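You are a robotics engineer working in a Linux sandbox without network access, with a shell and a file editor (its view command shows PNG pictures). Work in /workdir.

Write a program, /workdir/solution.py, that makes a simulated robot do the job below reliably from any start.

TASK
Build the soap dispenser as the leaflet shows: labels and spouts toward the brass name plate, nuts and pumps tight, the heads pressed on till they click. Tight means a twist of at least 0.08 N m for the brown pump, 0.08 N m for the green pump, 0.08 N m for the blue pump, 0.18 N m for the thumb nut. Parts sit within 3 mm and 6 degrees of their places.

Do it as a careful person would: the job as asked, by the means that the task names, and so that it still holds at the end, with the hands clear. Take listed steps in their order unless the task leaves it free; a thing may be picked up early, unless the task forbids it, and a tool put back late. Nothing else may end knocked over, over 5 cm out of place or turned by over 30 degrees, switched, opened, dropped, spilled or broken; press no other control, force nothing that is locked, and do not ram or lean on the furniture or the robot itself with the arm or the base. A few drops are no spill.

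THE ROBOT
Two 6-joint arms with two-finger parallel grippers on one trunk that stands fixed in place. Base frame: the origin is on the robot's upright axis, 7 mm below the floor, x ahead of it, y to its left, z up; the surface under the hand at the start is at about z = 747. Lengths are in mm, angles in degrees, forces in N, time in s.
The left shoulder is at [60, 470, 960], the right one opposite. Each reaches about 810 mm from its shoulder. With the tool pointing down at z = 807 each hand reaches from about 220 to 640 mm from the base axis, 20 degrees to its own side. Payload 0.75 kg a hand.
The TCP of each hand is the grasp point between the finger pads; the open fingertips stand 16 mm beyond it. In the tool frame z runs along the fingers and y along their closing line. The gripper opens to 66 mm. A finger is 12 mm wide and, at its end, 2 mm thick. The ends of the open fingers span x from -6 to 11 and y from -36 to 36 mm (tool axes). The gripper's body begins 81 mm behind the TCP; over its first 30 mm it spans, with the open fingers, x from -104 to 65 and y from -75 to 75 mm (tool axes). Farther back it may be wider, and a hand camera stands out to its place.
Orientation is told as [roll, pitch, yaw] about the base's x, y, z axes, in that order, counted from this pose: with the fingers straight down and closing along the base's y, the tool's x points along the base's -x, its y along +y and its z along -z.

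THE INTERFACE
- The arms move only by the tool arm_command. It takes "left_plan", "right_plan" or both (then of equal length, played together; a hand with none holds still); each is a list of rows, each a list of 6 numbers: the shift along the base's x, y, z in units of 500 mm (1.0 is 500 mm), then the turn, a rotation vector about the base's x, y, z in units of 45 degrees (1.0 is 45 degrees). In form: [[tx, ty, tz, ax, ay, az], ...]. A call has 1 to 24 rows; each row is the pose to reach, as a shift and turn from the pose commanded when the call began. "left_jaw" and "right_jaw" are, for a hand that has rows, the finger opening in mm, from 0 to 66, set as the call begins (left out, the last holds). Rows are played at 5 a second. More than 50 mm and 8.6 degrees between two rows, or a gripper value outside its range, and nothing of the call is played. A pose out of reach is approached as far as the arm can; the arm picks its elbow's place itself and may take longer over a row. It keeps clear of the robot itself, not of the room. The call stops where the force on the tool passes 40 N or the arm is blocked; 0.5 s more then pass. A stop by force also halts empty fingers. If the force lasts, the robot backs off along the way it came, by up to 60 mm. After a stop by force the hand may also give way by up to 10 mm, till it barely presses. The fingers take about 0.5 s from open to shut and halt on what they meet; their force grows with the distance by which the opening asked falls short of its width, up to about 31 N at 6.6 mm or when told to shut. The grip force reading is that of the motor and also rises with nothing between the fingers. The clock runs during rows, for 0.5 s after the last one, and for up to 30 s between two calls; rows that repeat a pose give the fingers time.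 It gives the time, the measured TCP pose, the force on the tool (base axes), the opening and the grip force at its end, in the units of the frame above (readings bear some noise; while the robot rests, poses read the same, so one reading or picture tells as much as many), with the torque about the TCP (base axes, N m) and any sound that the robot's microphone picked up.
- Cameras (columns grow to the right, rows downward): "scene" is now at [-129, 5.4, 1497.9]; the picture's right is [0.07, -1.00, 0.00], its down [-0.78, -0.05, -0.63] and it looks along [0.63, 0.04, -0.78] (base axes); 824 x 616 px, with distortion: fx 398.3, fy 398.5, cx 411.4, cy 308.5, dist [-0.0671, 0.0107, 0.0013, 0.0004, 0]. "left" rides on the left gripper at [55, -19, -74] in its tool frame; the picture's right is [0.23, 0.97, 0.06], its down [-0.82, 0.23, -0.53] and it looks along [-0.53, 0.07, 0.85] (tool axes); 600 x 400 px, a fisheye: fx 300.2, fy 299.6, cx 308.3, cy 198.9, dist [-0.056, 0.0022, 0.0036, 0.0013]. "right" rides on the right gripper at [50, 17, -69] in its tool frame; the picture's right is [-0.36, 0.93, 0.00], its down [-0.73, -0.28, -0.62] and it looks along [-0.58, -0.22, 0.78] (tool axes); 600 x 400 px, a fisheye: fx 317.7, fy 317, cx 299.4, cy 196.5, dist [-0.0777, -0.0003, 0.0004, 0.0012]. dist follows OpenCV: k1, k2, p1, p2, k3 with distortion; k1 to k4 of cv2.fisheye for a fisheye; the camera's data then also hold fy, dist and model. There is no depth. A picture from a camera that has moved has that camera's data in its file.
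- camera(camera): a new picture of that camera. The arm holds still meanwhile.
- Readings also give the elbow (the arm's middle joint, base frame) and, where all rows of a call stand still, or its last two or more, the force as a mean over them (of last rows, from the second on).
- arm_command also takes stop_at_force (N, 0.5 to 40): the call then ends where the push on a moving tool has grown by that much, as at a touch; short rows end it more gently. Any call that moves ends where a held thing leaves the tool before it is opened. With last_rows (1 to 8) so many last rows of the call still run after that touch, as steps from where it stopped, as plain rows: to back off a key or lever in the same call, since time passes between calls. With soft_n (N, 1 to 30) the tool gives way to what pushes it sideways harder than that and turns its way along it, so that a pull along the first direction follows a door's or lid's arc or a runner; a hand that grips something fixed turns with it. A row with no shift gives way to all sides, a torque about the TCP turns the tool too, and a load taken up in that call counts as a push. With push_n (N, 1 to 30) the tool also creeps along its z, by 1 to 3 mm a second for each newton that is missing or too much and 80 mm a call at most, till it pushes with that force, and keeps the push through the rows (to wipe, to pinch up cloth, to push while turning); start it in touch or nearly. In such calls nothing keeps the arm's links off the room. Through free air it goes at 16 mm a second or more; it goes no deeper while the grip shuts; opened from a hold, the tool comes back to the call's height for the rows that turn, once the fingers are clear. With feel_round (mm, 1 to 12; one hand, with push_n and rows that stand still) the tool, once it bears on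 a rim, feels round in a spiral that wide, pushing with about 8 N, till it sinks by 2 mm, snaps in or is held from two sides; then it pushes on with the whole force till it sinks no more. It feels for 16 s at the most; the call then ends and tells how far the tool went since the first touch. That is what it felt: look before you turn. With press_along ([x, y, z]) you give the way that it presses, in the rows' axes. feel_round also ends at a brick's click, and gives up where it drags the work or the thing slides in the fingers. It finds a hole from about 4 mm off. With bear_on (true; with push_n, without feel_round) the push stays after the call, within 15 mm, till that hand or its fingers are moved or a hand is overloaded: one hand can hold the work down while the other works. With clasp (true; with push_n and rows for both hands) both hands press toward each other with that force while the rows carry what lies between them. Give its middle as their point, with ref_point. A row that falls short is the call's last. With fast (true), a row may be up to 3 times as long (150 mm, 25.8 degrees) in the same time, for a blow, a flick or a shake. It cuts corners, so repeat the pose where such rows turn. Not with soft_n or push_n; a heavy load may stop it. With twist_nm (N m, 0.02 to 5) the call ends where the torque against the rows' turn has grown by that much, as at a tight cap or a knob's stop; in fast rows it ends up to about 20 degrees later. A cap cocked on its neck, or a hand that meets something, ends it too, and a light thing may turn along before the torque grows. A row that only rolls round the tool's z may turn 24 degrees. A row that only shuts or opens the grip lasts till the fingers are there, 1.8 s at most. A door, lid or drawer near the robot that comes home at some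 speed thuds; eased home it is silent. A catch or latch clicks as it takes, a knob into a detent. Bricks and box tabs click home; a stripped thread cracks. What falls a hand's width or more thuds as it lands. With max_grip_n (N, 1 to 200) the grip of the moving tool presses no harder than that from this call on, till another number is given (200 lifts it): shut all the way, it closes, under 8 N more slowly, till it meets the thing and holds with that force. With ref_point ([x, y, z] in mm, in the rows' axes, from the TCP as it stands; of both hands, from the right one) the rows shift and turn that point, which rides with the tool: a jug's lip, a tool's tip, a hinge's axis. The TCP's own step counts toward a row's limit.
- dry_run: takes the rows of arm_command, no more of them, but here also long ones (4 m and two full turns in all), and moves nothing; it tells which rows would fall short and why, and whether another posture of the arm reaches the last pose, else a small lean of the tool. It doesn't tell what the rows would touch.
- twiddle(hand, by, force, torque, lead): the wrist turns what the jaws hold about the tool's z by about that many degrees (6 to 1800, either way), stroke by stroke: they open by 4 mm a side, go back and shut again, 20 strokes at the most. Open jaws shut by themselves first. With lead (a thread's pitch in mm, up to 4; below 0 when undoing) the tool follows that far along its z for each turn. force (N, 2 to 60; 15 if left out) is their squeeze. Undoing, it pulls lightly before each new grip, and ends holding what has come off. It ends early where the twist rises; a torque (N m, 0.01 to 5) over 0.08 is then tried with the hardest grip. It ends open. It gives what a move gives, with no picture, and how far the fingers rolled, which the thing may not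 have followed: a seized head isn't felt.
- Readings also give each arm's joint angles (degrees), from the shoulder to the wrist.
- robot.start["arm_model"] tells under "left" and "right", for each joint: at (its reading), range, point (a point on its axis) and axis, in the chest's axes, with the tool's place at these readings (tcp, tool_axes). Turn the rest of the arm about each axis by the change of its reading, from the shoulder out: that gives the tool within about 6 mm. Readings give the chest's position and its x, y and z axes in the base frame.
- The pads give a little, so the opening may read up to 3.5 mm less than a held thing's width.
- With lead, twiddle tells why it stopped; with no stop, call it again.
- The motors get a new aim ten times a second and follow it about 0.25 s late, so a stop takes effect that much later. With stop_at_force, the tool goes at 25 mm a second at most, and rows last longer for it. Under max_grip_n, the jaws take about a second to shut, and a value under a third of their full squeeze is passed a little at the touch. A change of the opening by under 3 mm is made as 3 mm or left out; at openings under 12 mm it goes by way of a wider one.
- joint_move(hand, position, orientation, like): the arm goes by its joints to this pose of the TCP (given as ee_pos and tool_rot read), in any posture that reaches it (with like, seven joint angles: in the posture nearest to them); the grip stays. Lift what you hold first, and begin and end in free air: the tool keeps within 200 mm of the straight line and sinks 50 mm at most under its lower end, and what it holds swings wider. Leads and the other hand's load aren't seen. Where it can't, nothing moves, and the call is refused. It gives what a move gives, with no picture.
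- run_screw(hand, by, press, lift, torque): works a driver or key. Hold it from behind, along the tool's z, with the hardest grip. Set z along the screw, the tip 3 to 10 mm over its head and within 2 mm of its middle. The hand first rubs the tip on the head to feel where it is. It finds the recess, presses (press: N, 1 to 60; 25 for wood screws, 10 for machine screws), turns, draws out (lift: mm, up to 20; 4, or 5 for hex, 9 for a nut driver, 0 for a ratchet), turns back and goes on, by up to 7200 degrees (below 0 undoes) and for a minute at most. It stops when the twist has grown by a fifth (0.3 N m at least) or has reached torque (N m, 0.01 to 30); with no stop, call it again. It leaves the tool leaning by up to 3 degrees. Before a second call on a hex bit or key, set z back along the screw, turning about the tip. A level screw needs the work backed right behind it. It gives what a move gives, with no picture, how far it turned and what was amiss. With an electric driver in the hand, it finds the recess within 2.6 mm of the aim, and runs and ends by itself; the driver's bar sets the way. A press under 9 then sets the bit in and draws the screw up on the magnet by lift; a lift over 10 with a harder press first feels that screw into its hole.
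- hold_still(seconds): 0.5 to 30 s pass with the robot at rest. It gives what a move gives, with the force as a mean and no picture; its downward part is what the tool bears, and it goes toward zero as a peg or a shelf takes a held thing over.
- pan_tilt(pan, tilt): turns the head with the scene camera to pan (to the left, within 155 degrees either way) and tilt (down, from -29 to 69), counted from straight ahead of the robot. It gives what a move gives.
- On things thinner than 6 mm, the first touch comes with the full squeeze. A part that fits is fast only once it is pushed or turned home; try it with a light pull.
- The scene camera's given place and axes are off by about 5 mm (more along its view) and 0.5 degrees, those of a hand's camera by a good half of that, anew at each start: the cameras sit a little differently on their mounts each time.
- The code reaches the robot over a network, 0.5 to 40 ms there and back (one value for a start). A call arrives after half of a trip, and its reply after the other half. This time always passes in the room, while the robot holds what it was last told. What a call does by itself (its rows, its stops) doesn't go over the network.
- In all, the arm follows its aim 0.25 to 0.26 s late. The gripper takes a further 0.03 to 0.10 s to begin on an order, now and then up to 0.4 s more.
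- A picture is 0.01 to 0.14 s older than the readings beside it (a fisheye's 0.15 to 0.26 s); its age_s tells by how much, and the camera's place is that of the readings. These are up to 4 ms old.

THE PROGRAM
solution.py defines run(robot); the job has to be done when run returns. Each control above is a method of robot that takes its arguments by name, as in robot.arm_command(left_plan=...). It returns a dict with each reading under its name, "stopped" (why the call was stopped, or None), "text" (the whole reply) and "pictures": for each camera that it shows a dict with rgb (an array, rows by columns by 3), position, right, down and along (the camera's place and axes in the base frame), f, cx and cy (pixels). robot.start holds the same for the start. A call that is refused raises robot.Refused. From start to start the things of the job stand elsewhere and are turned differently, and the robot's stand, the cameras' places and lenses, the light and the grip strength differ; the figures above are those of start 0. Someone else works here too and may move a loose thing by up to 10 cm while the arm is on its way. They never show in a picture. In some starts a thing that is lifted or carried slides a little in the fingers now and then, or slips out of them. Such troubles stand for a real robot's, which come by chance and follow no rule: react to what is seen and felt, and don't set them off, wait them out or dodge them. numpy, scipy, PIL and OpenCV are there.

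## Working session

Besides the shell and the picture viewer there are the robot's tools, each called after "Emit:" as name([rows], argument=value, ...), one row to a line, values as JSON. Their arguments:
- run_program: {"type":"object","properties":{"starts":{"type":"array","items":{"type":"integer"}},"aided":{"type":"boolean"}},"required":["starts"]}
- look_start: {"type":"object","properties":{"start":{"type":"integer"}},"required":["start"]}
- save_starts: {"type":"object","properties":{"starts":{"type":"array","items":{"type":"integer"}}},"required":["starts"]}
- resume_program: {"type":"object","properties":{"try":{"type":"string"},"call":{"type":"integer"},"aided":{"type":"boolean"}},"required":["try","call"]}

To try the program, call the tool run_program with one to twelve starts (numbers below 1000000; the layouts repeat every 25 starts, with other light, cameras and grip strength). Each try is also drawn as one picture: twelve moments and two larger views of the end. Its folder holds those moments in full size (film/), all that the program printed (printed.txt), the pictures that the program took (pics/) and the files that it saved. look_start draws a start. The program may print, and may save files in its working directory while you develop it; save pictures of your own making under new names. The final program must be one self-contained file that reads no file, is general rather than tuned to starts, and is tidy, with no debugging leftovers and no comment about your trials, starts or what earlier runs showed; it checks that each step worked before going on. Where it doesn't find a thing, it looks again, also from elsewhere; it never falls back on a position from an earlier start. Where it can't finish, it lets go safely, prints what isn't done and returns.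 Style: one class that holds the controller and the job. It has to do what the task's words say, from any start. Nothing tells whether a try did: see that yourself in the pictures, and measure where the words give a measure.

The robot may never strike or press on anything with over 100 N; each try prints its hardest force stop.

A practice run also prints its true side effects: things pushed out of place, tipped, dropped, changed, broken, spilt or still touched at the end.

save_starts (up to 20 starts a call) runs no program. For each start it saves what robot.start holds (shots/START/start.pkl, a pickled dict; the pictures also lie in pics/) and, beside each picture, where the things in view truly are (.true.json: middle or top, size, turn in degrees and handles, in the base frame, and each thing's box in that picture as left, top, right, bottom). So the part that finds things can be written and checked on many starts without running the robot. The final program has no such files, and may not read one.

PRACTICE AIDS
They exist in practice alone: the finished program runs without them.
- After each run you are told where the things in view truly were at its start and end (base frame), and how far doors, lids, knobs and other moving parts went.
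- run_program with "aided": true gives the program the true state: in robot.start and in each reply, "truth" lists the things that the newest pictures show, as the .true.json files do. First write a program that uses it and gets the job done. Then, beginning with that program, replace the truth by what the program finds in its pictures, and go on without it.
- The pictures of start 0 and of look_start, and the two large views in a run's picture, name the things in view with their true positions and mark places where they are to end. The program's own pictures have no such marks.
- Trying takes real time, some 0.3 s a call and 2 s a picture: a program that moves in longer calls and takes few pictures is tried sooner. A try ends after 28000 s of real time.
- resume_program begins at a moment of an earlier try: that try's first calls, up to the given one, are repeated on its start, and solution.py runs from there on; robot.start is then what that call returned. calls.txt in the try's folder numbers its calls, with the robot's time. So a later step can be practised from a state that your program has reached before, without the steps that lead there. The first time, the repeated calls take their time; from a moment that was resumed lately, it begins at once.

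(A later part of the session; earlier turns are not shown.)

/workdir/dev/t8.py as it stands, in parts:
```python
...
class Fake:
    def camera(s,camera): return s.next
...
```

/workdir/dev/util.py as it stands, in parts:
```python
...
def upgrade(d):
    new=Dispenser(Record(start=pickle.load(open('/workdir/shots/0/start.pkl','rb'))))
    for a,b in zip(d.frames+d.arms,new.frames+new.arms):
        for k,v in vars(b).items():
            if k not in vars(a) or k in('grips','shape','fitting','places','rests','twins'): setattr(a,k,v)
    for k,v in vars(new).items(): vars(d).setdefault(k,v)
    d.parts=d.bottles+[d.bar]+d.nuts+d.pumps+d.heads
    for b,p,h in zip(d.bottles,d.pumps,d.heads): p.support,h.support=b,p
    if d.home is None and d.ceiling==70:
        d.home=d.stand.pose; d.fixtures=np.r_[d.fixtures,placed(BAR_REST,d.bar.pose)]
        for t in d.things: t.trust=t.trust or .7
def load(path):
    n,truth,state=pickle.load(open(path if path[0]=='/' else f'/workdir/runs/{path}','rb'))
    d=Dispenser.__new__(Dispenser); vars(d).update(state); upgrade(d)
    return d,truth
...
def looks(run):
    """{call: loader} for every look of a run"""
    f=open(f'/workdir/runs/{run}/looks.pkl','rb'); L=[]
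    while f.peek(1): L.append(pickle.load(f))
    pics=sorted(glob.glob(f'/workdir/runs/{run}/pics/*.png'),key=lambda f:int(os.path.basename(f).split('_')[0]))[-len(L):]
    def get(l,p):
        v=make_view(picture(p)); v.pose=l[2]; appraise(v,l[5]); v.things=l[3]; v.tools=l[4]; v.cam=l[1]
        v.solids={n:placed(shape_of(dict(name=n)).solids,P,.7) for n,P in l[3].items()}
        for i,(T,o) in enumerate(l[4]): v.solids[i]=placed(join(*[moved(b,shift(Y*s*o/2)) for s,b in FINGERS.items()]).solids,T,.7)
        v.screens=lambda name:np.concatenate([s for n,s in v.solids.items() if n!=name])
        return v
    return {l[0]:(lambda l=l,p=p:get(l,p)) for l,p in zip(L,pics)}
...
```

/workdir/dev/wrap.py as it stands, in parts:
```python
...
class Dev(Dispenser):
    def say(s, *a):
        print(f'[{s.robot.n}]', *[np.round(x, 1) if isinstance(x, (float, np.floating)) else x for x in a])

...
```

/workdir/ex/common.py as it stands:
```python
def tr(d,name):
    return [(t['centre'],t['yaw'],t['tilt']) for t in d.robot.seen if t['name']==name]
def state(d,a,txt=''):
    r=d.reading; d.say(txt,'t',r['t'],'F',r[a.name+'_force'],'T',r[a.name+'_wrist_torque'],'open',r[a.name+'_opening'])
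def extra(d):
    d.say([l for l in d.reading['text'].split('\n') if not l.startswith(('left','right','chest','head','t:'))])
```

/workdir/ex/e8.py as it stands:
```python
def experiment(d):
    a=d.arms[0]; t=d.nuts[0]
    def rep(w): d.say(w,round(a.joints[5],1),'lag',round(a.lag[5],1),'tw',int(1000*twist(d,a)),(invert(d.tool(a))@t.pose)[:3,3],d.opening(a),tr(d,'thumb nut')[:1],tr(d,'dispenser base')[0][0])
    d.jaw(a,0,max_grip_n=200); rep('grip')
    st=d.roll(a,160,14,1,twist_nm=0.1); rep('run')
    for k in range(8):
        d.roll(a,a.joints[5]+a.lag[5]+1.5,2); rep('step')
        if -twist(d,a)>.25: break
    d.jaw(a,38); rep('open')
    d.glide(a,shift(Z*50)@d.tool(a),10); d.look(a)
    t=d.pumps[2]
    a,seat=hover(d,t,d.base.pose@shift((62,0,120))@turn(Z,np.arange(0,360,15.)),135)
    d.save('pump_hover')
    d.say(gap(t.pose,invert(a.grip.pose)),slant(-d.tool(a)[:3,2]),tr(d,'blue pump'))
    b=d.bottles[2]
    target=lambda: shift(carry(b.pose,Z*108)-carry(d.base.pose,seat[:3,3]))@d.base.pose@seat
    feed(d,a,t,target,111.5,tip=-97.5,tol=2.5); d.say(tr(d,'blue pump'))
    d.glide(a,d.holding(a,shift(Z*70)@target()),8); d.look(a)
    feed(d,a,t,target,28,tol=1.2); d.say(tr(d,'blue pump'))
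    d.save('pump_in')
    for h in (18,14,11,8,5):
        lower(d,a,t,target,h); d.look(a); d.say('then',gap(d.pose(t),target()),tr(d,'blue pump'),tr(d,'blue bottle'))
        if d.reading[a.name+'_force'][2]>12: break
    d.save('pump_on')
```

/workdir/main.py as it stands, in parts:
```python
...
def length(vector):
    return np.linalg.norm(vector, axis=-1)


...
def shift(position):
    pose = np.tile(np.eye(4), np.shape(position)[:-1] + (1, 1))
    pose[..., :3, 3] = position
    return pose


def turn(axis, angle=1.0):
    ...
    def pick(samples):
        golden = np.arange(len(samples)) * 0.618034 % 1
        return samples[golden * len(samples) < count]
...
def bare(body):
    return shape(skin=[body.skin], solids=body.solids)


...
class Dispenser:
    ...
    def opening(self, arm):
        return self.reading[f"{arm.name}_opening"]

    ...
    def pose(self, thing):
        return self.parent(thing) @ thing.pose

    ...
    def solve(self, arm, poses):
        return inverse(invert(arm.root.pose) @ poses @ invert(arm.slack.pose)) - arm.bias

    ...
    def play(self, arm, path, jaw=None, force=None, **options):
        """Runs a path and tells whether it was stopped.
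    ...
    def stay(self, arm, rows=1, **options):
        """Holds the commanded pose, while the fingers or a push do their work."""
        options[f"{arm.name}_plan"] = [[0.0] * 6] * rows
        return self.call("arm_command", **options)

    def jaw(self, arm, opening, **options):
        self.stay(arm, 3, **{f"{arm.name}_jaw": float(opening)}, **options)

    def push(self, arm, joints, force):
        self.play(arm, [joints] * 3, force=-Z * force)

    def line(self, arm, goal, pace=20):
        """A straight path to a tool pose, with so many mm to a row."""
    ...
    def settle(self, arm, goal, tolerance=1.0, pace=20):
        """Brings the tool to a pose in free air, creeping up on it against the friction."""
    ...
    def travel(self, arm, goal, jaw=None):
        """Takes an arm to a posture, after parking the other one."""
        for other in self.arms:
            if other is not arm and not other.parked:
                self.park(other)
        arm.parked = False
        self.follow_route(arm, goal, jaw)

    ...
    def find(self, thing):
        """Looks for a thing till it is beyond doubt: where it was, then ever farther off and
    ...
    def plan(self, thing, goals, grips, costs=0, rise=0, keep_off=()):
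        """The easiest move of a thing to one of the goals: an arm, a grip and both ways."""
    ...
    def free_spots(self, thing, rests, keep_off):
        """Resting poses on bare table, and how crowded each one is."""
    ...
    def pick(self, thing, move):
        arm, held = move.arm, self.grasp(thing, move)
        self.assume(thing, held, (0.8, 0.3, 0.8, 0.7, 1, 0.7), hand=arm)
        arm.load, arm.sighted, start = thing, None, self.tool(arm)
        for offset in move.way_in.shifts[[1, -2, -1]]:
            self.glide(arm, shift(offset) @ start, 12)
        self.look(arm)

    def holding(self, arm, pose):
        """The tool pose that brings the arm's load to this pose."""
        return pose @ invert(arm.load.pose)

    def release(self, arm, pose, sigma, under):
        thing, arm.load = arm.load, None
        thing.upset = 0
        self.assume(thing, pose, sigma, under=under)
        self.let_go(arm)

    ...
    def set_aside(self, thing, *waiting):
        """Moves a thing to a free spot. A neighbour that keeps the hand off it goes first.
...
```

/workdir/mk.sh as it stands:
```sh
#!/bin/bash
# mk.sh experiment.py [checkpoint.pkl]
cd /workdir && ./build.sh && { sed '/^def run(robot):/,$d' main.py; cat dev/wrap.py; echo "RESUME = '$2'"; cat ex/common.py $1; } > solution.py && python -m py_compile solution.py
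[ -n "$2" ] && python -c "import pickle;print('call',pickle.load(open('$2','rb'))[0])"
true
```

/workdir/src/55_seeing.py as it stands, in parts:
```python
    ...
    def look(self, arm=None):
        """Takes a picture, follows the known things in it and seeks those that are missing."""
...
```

View /workdir/v/a.png

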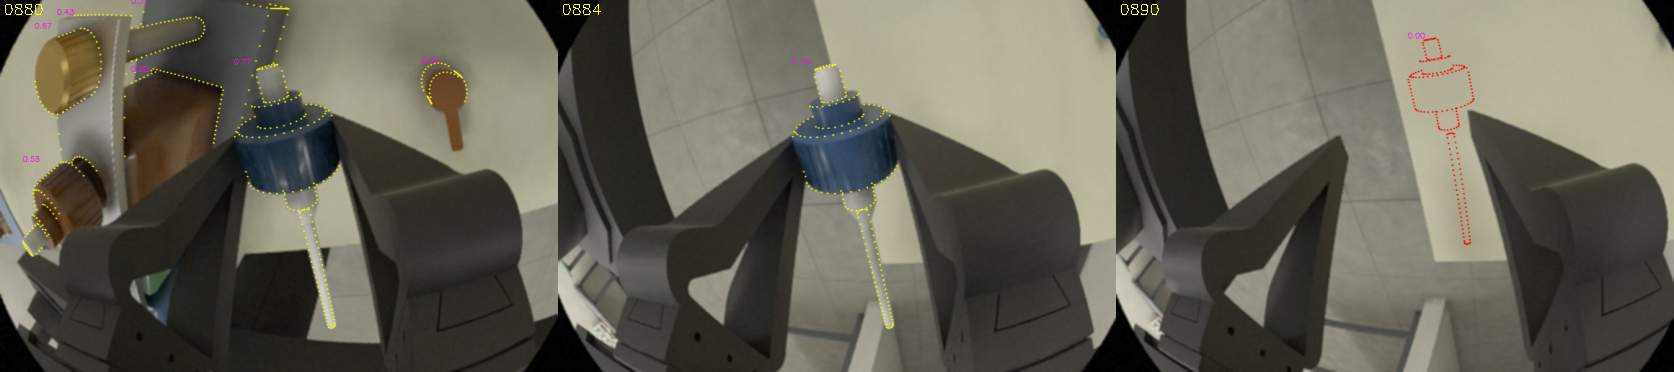

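```bash
cd /workdir; cat > ex/roll.py <<'E'
def experiment(d):
    t=d.pumps[2]
    def where(): u=d.robot.truth['blue pump']; return np.r_[u['centre'][:2],u['yaw']]
    goal=d.table.pose@shift((440,-300,0))@turn(Z,20)@t.rests[0]
    d.set_aside(d.heads[0]); d.set_aside(d.heads[2])
    for k in range(9):
        d.find(t); spots,c=d.free_spots(t,t.rests,[]); move=d.plan(t,spots,t.grips,c+length(spots[:,:2,3]-(440,-300))/15)
        arm, shifts = move.arm, move.way_out.shifts
        d.pick(t, move)
        d.travel(arm, d.solve(arm, d.holding(arm, shift(shifts[-1]) @ move.goal)))
        d.look(arm)
        d.settle(arm, d.holding(arm, shift(shifts[1]) @ move.goal), 2)
        d.play(arm, d.line(arm, d.holding(arm, shift(-Z) @ move.goal), 3)); d.look(arm); w=where(); F=d.reading[arm.name+'_force']; out=[]
        if k%3: d.push(arm,arm.joints,0)
        if k%3==2: d.jaw(arm,d.opening(arm)+4); d.robot.camera(camera=arm.name); out.append(where()-w)
        d.jaw(arm,arm.grip.jaw); d.robot.camera(camera=arm.name); out.append(where()-w)
        t.trust=0; d.release(arm, move.goal, (3, 3, 0.3, 0.2, 0.2, 5), d.table); out.append(where()-w)
        d.stay(arm,10); d.look(arm); out.append(where()-w)
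        d.say('MODE',k%3,F,*out)
E
./mk.sh ex/roll.py /workdir/runs/036_start22/bP.pkl; python - <<'E'
import sys; sys.path.insert(0,'dev')
from util import *
ims=[]
for i in range(24):
    r=f'/workdir/runs/03{5+(i>11)}_start{i}'; f=max([p for p in glob.glob(r+'/*.pkl') if os.path.basename(p) not in('log.pkl','looks.pkl','start.pkl')],key=lambda p:'rB' in p)
    d,_=load(f); B=d.bare.reshape(41,-1)[::-1,::-1]
    im=np.full(B.shape+(3,),245,np.uint8); im[B>.3]=(150,220,240); im[B<-.3]=90
    im=cv2.resize(im,None,fx=4,fy=4,interpolation=0); cv2.putText(im,str(i),(170,100),0,.6,(0,0,255)); ims.append(cv2.copyMakeBorder(im,2,2,2,2,0))
cv2.imwrite('v/a.png',np.vstack([np.hstack(ims[k:k+4]) for k in range(0,24,4)]))
E
```

```text
call 867
```

Emit:
resume_program(try="036_start22", call=867, aided=true)

```text
start 22: the program ran to its end; ended at 1712 s after 303 calls; force stops 0; side effects: none; picture: runs/038_start22/film.png
truly, at the start (base frame, mm): dispenser base middle [533.0, 42.0, 802.0], turned -166.0 degrees; brown bottle middle [524.0, 378.0, 803.0], turned 29.0 degrees; green bottle middle [617.0, 163.0, 803.0], turned 170.0 degrees; blue bottle middle [555.0, 248.0, 803.0], turned -63.0 degrees; lock bar middle [320.0, 221.0, 759.0], turned -91.0 degrees; brown pump middle [703.0, -267.0, 758.0], turned -150.0 degrees; brown pump head middle [357.0, -75.0, 752.0], turned -163.0 degrees; green pump middle [570.0, -91.0, 758.0], turned -107.0 degrees; green pump head middle [657.0, 231.0, 752.0], turned -9.0 degrees; blue pump middle [372.0, -173.0, 758.0], turned -177.0 degrees; blue pump head middle [519.0, -363.0, 752.0], turned -37.0 degrees; thumb nut middle [529.0, -260.0, 750.0], turned 75.0 degrees; thumb nut middle [478.0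, 232.0, 750.0], turned 116.0 degrees; bar rest middle [315.0, 221.0, 749.0], turned -83.0 degrees; pump stand middle [602.0, -161.0, 797.0], turned -36.0 degrees
truly, at the end (base frame, mm): dispenser base middle [358.0, -63.0, 802.0], turned 154.0 degrees; brown bottle middle [414.0, -90.0, 815.0], turned 152.0 degrees; green bottle middle [358.0, -63.0, 815.0], turned 152.0 degrees; blue bottle middle [301.0, -36.0, 815.0], turned 154.0 degrees; lock bar middle [359.0, -62.0, 852.0], turned 154.0 degrees; brown pump middle [414.0, -90.0, 831.0], turned -49.0 degrees; brown pump head middle [400.0, -297.0, 752.0], turned -109.0 degrees; green pump middle [358.0, -63.0, 831.0], turned -166.0 degrees; green pump head middle [657.0, 231.0, 752.0], turned -9.0 degrees; blue pump middle [433.0, -326.0, 757.0], turned 140.0 degrees; blue pump head middle [514.0, -387.0, 752.0], turned -4.0 degrees; thumb nut middle [462.0, -114.0, 863.0], turned 178.0 degrees; thumb nut middle [254.0, -12.0, 863.0], turned 70.0 degrees; pump stand middle [602.0, -158.0, 797.0], turned -36.0 degrees; bar rest middle [315.0, 221.0, 749.0], turned -83.0 degrees
```

```bash
cd /workdir; ./lq 038_start22 | grep -e MODE -e Error -e Trace
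```

```text
[931] MODE 0 [4.8, 1.2, 13.4] [-7. 0. -1.] [-15. 1. -1.] [-15. 1. -1.]
[961] MODE 1 [-8.5, -4.6, 9.6] [ 0. -1. -1.] [14. 8. -1.] [14. 8. -1.]
[994] MODE 2 [-2.4, -1.5, 11.5] [-1. -1. 1.] [-2. -1. 1.] [-2. -1. 1.] [-2. -1. 1.]
[1024] MODE 0 [-3.5, -1.8, 12.9] [0. 0. 0.] [0. 0. 0.] [0. 0. 0.]
[1050] MODE 1 [2.5, 1.0, 8.9] [0. 0. 0.] [0. 0. 0.] [0. 0. 0.]
[1083] MODE 2 [2.1, 1.1, 11.6] [0. 0. 1.] [0. 0. 1.] [0. 0. 1.] [0. 0. 1.]
[1113] MODE 0 [0.2, -0.1, 8.2] [1. 0. 1.] [1. 0. 1.] [1. 0. 1.]
[1142] MODE 1 [0.4, 0.0, 8.8] [1. 1. 1.] [1. 1. 1.] [1. 1. 1.]
[1170] MODE 2 [-8.4, -3.2, 11.0] [0. 0. 0.] [0. 0. 0.] [0. 0. 0.] [0. 0. 0.]
```

View /workdir/v/a.png

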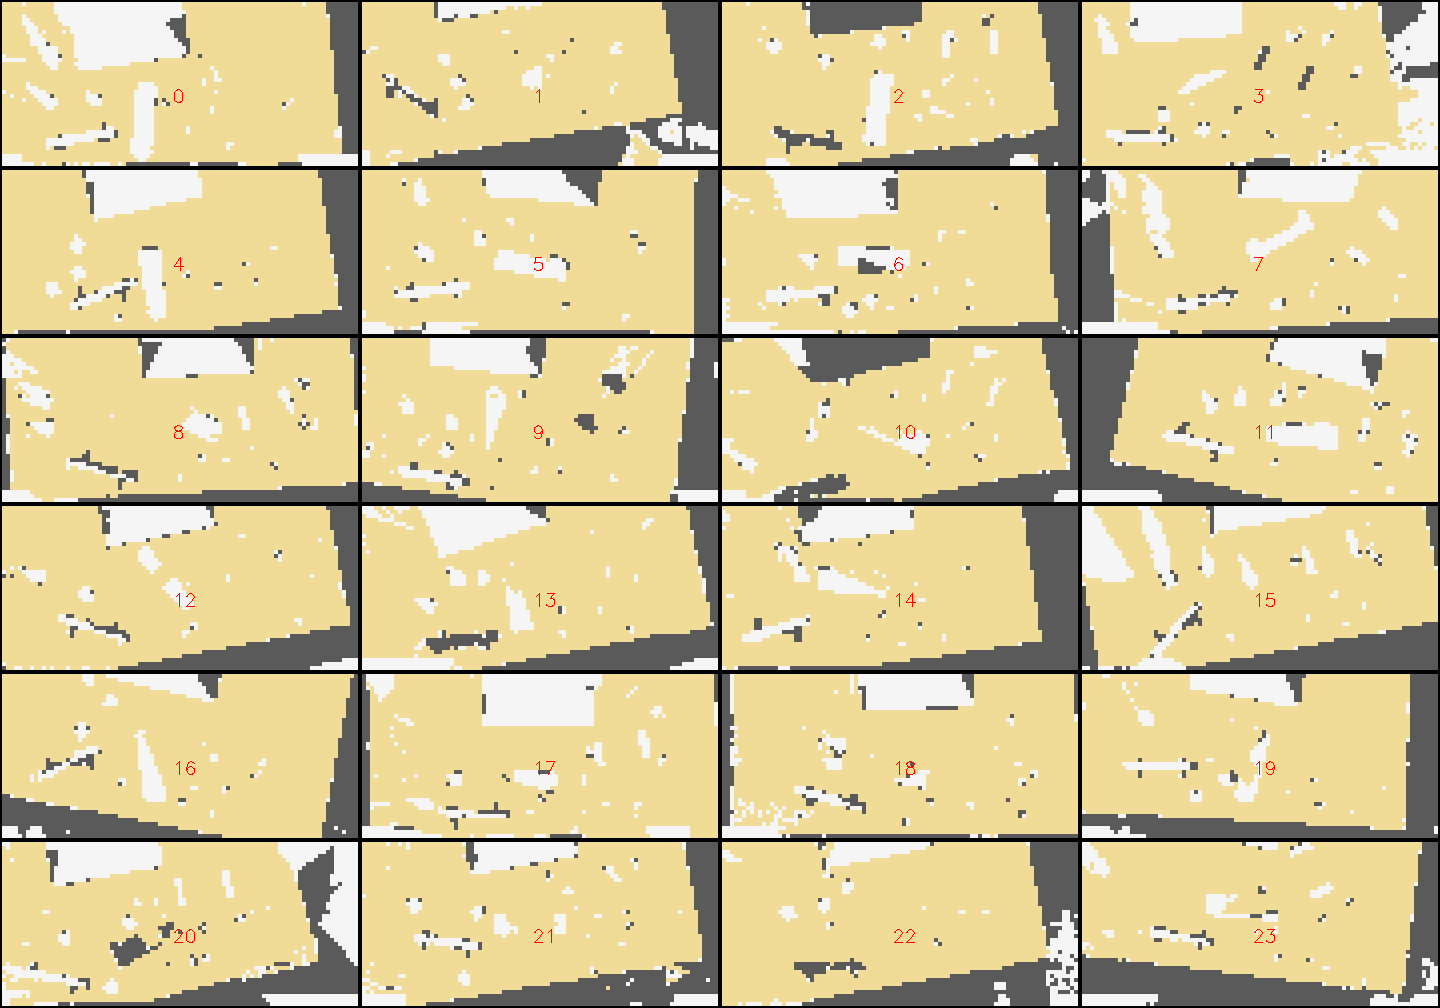

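```bash
cd /workdir && wc -l src/*.py && cat src/10_geometry.py src/20_shapes.py
```

```text
   172 src/10_geometry.py
   217 src/20_shapes.py
   331 src/30_vision.py
   110 src/40_hand.py
   152 src/50_state.py
   215 src/55_seeing.py
   164 src/60_moving.py
   100 src/65_finding.py
   270 src/70_handling.py
   412 src/80_job.py
  2143 total
"""Builds the soap dispenser: bottles, lock bar, thumb nuts, pumps and heads.

The parts are found by colour and fitted by their edges. One Kalman filter holds their poses
together with the errors of the arms and cameras, and every picture refines it. Each part is
looked at before it is gripped, in the hand, and in its place.

Lengths are in mm and angles in degrees. A pose is a 4x4 matrix, a step is a shift and a
rotation vector. Most helpers also take stacks of them.
"""
from functools import reduce
from types import SimpleNamespace as Record

import cv2
import numpy as np
from scipy.spatial.transform import Rotation

X, Y, Z = np.eye(3)
ROOM = np.eye(4)
DOWN = np.diag([-1.0, 1.0, -1.0, 1.0])


def without(things, others):
    return [thing for thing in things if thing.name not in [other.name for other in others]]


def altered(record, **changes):
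    return Record(**{**vars(record), **changes})


# Geometry

def length(vector):
    return np.linalg.norm(vector, axis=-1)


def unit(vector):
    return vector / np.maximum(length(vector), 1e-9)[..., None]


def shift(position):
    pose = np.tile(np.eye(4), np.shape(position)[:-1] + (1, 1))
    pose[..., :3, 3] = position
    return pose


def turn(axis, angle=1.0):
    vector = np.radians(axis * np.asarray(angle, float)[..., None])
    size = length(vector)[..., None, None]
    skew = np.cross(np.eye(3), unit(vector)[..., None, :])
    pose = shift(0 * vector)
    pose[..., :3, :3] += np.sin(size) * skew + (1 - np.cos(size)) * skew @ skew
    return pose


def invert(pose):
    return np.linalg.inv(pose)


def carry(pose, points):
    """Points of the pose's own frame, in the frame that holds the pose."""
    points = np.asarray(points, float)
    origin = pose[..., :3, 3] if points.ndim == 1 else pose[..., None, :3, 3]
    return points @ np.swapaxes(pose[..., :3, :3], -1, -2) + origin


def nudge(pose, step):
    step = np.asarray(step, float)
    moved = turn(step[..., 3:]) @ pose
    moved[..., :3, 3] = pose[..., :3, 3] + step[..., :3]
    return moved


def gap(goal, pose):
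    """The step that nudges the pose to the goal."""
    rotation = Rotation.from_matrix(goal[:3, :3] @ pose[:3, :3].T)
    return np.r_[goal[:3, 3] - pose[:3, 3], rotation.as_rotvec(degrees=True)]


def leverage(parent, pose, pivot):
    """Turns a step of a pose within its parent into a step about a pivot in the room."""
    axes = parent[:3, :3]
    matrix = np.kron(np.eye(2), axes)
    matrix[:3, 3:] = np.radians(np.cross(axes.T, pivot - carry(parent, pose[:3, 3]))).T
    return matrix


def heading(vector):
    return np.degrees(np.arctan2(vector[..., 1], vector[..., 0]))


def slant(vector):
    """Angle between a unit vector and straight up."""
    return np.degrees(np.arccos(np.clip(vector[..., 2], -1, 1)))


def grid(*axes):
    return np.stack(np.meshgrid(*axes, indexing="ij"), -1).reshape(-1, len(axes)).astype(float)


# Arm kinematics, in the shoulder's frame. The joints are waist, shoulder, elbow, forearm roll,
# wrist bend and wrist roll; with all of them at zero the arm points straight up.

UPPER_ARM, FOREARM, HAND = 305.9, 300.0, 199.7
LOWEST = np.array([-120, -50, 17, -165, 16, -165])
HIGHEST = np.array([120, 80, 148, 165, 119, 165])
GIVE = np.array([0.3, 0.2, 0.2, 1.5, 1, 3])  # degrees for a newton metre


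def forward(joints):
    """Elbow, wrist centre and tool pose."""
    waist, shoulder, elbow, roll, bend, spin = np.moveaxis(joints, -1, 0)
    upper = turn(Z, waist) @ turn(Y, shoulder) @ shift(Z * UPPER_ARM)
    fore = upper @ turn(Y, elbow) @ shift(Z * FOREARM)
    tool = fore @ turn(Z, roll) @ turn(Y, bend) @ turn(Z, spin) @ shift(Z * HAND)
    return upper[..., :3, 3], fore[..., :3, 3], tool


def inverse(tool):
    """Joints for a tool pose, with the elbow up and the wrist bent forward."""
    wrist = carry(tool, -Z * HAND)
    span = length(wrist)
    cosine = (span ** 2 - UPPER_ARM ** 2 - FOREARM ** 2) / (2 * UPPER_ARM * FOREARM)
    elbow = np.arccos(np.clip(cosine, -1, 1))
    inner = np.arctan2(FOREARM * np.sin(elbow), UPPER_ARM + FOREARM * np.cos(elbow))
    waist, elbow = heading(wrist), np.degrees(elbow)
    shoulder = slant(unit(wrist)) - np.degrees(inner)
    hand = turn(Y, -shoulder - elbow) @ turn(Z, -waist) @ tool
    along, back = hand[..., :3, 2], hand[..., 2, :3] * (-1, 1, 1)
    return np.stack([waist, shoulder, elbow, heading(along), slant(along), heading(back)], -1)


def jacobian(joints):
    """The tool's step for a degree of each joint."""
    poses = forward(joints + 0.01 * np.eye(7, 6))[2]
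    return np.array([gap(pose, poses[6]) for pose in poses[:6]]).T / 0.01


def headroom(joints):
    """How far the joints are from their limits; negative beyond them."""
    return np.minimum(joints - LOWEST, HIGHEST - joints).min(-1)


def through(corners):
    """A path through these postures, in steps that each fit into one row."""
    path = [corners[0]]
    for start, end in zip(corners, corners[1:]):
        poses = forward(np.linspace(start, end, 5))[2]
        steps = np.array([gap(*pair) for pair in zip(poses[1:], poses)]).reshape(4, 2, 3)
        count = int(np.ceil(4 * np.max(length(steps) / (38, 6.5))))
        path += list(np.linspace(start, end, count + 1)[1:])
    return np.array(path + [corners[-1]])


def friction(joints):
    """Half the dead band of each joint's drive, and the lead that makes up for its sag."""
    elbow, wrist, tool = forward(joints)
    spans = np.array([elbow, wrist - elbow, tool[:3, 3] - wrist]) @ turn(Z, joints[0])[:3, 0]
    upper, lower = np.array([[18.6, 11.25, 3.5], [0, 11.25, 3.5]]) @ spans / 1000
    band = np.array([0.14, 0.05 + 0.11 * abs(upper), 0.22, 0.15, 0.15, 0.06])
    return band, np.array([0, -0.14 * upper, -0.2 * lower, 0, 0, 0])


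def give(joints, force):
    """How far the joints have to be aimed ahead for the tool to push with this force."""
    return GIVE * np.degrees(force @ jacobian(joints)[:3]) / 1000


def commanded(joints, lag):
    """The pose that has to be commanded for the joints to trail it by this lag."""
    return forward(joints + lag + friction(joints)[1])[2]


# Shapes. A shape has edge samples for fitting, skin samples for colour, and convex solids
# (rows of planes, negative inside) for hiding and for collisions.

SILHOUETTE, CREASE, OPENING, FLANK = range(4)
TABLE, LABEL, PALE, SLATE, BLACK, BRASS, WOOD, BROWN, GREEN, BLUE = range(10)
MARKS = (LABEL, BRASS)
SIDES = 12


def shape(edges=(), skin=(), solids=()):
    return Record(edges=np.vstack([np.zeros((0, 15)), *edges]),
                  skin=np.vstack([np.zeros((0, 8)), *skin]),
                  solids=np.reshape(solids, (-1, SIDES + 2, 4)))


def join(*parts):
    return shape([part.edges for part in parts], [part.skin for part in parts],
                 np.concatenate([part.solids for part in parts]))


def moved(body, pose):
    edges, skin, rotation = body.edges.copy(), body.skin.copy(), pose[:3, :3].T
    edges[:, :12] = (edges[:, :12].reshape(-1, 3) @ rotation).reshape(-1, 12)
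    skin[:, :6] = (skin[:, :6].reshape(-1, 3) @ rotation).reshape(-1, 6)
    edges[:, :3] += pose[:3, 3]
    skin[:, :3] += pose[:3, 3]
    return shape([edges], [skin], placed(body.solids, pose))


def placed(solids, pose, grow=0.0):
    return solids @ invert(pose) - (0, 0, 0, grow)


def thinned(body, count):
    """The same shape with about that many samples of each sort."""
    def pick(samples):
        golden = np.arange(len(samples)) * 0.618034 % 1
        return samples[golden * len(samples) < count]
    return shape([pick(body.edges)], [pick(body.skin)], body.solids)


def rows(points, *columns):
    return np.hstack([points] + [np.ones((len(points), 1)) * np.reshape(column, (-1, width))
                                 for column, width in columns])


def spread(start, end, spacing):
    """Evenly spread values or points between two ends, and their true spacing."""
    start, end = np.asarray(start, float), np.asarray(end, float)
    size = np.linalg.norm(end - start)
    count = max(2, round(size / spacing))
    return np.linspace(start, end, 2 * count + 1)[1::2], size / count


def edge(start, end, face, other, radius=0, kind=CREASE):
    """A straight edge between two faces. A rounded one is given by its axis."""
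    along = np.subtract(end, start)
    points, spacing = spread(start, end, 1.5 + length(along) / 40)
    return shape([rows(points, (unit(along), 3), (face, 3), (other, 3),
                       ((radius, kind, spacing), 3))])


def circle(count):
    return turn(Z, spread(0, 360, 360 / count)[0])[:, :3, 0]


def rim(centre, radius, up=1, rounding=0, kind=SILHOUETTE):
    outward = circle(int(8 + 2 * radius))
    points = centre + outward * (radius - rounding) - Z * up * rounding
    return shape([rows(points, (np.cross(Z, outward), 3), (Z * up, 3), (outward, 3),
                       ((rounding, kind, 2 * np.pi * radius / len(points)), 3))])


def crease(height, radius):
    """The near side of a circular crease, which counts little from afar."""
    ring = rim(Z * height, radius, -1)
    ring.edges[:, 14] /= 3
    return ring


def solid(normals, points):
    planes = np.c_[normals, -np.sum(np.multiply(normals, points), -1)]
    return shape(solids=np.resize(planes, (SIDES + 2, 4)))


def block(low, high, paint, rounding=0, kind=CREASE):
    ends = np.array([low, high], float)
    core = ends + [[rounding], [-rounding]]
    parts = [solid(np.r_[-np.eye(3), np.eye(3)],
                   np.repeat(ends + [[0.3 * rounding], [-0.3 * rounding]], 3, 0))]
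    for axis in range(3):
        one, two = (axis + 1) % 3, (axis + 2) % 3
        for near, far in grid((0, 1), (0, 1)).astype(int):
            line = core.copy()
            line[:, one], line[:, two] = core[near, one], core[far, two]
            parts.append(edge(*line, np.eye(3)[one] * (2 * near - 1),
                              np.eye(3)[two] * (2 * far - 1), rounding, kind))
        for side in (0, 1):
            ticks = [spread(*span, 3 + np.ptp(span) / 22)[0] for span in ends.T]
            ticks[axis] = [ends[side, axis]]
            points = grid(*ticks)
            area = np.ptp(ends[:, one]) * np.ptp(ends[:, two]) / len(points)
            parts.append(shape(skin=[rows(points, (np.eye(3)[axis] * (2 * side - 1), 3),
                                          ((area, paint), 2))]))
    return join(*parts)


def rod(x, low, high, radius, paint, rounding=0, kind=SILHOUETTE):
    """An upright cylinder on the x axis."""
    foot, top, outward = np.array([x, 0, low]), np.array([x, 0, high]), circle(SIDES)
    levels, spacing = spread(foot, top, 3 + (high - low) / 22)
    wall = (levels[:, None] + outward * radius).reshape(-1, 3)
    cap = np.vstack([outward * radius * 0.4, outward * radius * 0.8])
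    skin = [rows(wall, (np.tile(outward, (len(levels), 1)), 3),
                 ((2 * np.pi * radius * spacing / SIDES, paint), 2))]
    skin += [rows(centre + cap, (Z * up, 3), ((np.pi * radius ** 2 / len(cap), paint), 2))
             for centre, up in ((foot, -1), (top, 1))]
    inset = 0.97 * radius - 0.3 * rounding
    return join(shape(skin=skin),
                solid(np.r_[outward, [-Z, Z]],
                      np.r_[foot + outward * inset, [foot, top - 0.3 * rounding * Z]]),
                *[edge(foot, top - Z * rounding, X, Y, side * radius, FLANK) for side in (-1, 1)],
                rim(top, radius, 1, rounding, kind), rim(foot, radius, -1))


def repaint(body, low, high, paint):
    points = body.skin[:, :3]
    body.skin[np.all((points >= low) & (points <= high), -1), 7] = paint
    return body


def bare(body):
    return shape(skin=[body.skin], solids=body.solids)


def finger(side):
    """A wedge on its root, counted from its half of the opening."""
    tip = np.array([[-1.4, 0, 16], [8.6, 0, 16], [8.6, 1.7, 16], [-1.4, 1.7, 16]]) * (1, side, 1)
    root = np.c_[[-16.4, 16.9, 16.9, -16.4], side * np.repeat([4.14, 20.2], 2), [-26] * 4]
    faces = side * unit(np.cross(np.roll(tip, -1, 0) - tip, tip - root))
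    low, high = sorted([side * 8, side * 33])
    parts = [solid(np.r_[faces, [Z, -Z]], np.r_[tip, [tip[0], root[0]]]),
             bare(block((-18, low, -75), (28, high, -27), BLACK))]
    for k, share in enumerate((1.6, 0.85, 0.85, 0.85)):
        end = tip[k] + (root[k] - tip[k]) * share
        parts += [edge(tip[k], end, faces[k - 1], faces[k], kind=SILHOUETTE),
                  edge(tip[k], tip[(k + 1) % 4], faces[k], Z, kind=SILHOUETTE)]
    return join(*parts)


def make_base():
    body = block((-135, -39, 0), (135, 39, 35.5), SLATE)
    walls = [((-135, -39, 0), (135, 39, 12))]
    walls += [((-135, y, 0), (135, y + 14, 35.5)) for y in (-39, 25)]
    walls += [((x, -39, 0), (x + size, 39, 35.5))
              for x, size in ((-135, 48), (-37, 12), (25, 12), (87, 48))]
    body.solids = join(*[block(*wall, SLATE) for wall in walls]).solids
    parts = [repaint(body, (-40, -40, 9), (40, -38, 26), BRASS)]
    for x in POCKETS:
        repaint(body, (x - 25, -25, 35), (x + 25, 25, 36), BLACK)
        for across, along in ((X, Y), (-X, Y), (Y, X), (-Y, X)):
            middle = X * x + Z * 35.5 + across * 25
            parts.append(edge(middle - along * 25, middle + along * 25, Z, -across, kind=OPENING))
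    for x in POSTS:
        parts += [rod(x, 35.5, 107.5, 6.9, PALE), bare(rod(x, 107.5, 122, 3, PALE))]
    return join(*parts)


def make_bottle(paint):
    body = block((-23.1, -23.1, 0), (23.1, 23.1, 92.7), paint, 3, SILHOUETTE)
    return join(repaint(body, (-17, -24, 33), (17, -23, 82), LABEL),
                rod(0, 97, 122, 10.5, paint), rim(Z * 122, 8.4, kind=OPENING))


def make_bar():
    body = block((-132, -20, 0), (132, 20, 6), PALE, kind=SILHOUETTE)
    for x in POCKETS:
        body.skin = body.skin[length(body.skin[:, :2] - (x, 0)) > 14]
    return join(body, *[rim((x, 0, 6), 12.7, kind=OPENING) for x in POCKETS],
                *[rim((x, 0, 6), 3.9, kind=OPENING) for x in POSTS])


def make_pump(paint):
    return join(rod(0, 0, 18, 16, paint, 2.5), bare(rod(0, 18, 25, 8, paint)),
                rod(0, 25, 35.7, 4, PALE, 1.5), rod(0, -14, 0, 5.6, PALE),
                rod(0, -98, -19, 2, PALE),
                *[crease(*ring) for ring in ((18, 14.5), (18, 8), (25, 8), (35.7, 3))])


def make_head(paint):
    return join(rod(0, 0, 20, 12.5, paint, 2.7), crease(20, 11),
                block((-3.9, -35.8, 12.3), (3.9, -11.5, 19.7), paint, 1.5, SILHOUETTE))


def make_nut():
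    return rod(0, 0, 16, 13.1, BRASS, 3.5)


def make_stand():
    parts = [block((-95, -24, 102.2), (95, 24, 110), WOOD)]
    for x in (-89, 89):
        parts += [block((x - 5.7, -24, 11), (x + 5.7, 24, 102.2), WOOD),
                  block((x - 14, -45, 0), (x + 14, 45, 11.3), WOOD)]
    return join(*parts, *[rim((x, 0, 110), 8.3, kind=OPENING) for x in (-60, 0, 60)])


def make_leaflet():
    board = moved(block((-210, 0, 0), (210, 2, 303), PALE, kind=SILHOUETTE), turn(X, -29.2))
    return join(board, shape(solids=block((-205, 140, 0), (205, 190, 230), PALE).solids))


POCKETS, POSTS = (-62, 0, 62), (-116, 116)
FINGERS = {side: finger(side) for side in (-1, 1)}
TABLE_TOP = solid([Z], [-1.5 * Z]).solids
BAR_REST = block((-100, -62, -14), (100, 62, -5), WOOD).solids
STAND_PLACE = block((-103, -45, 0), (103, 45, 110), WOOD).solids
FINISHED = block((-135, -39, 0), (135, 39, 160), SLATE).solids
```

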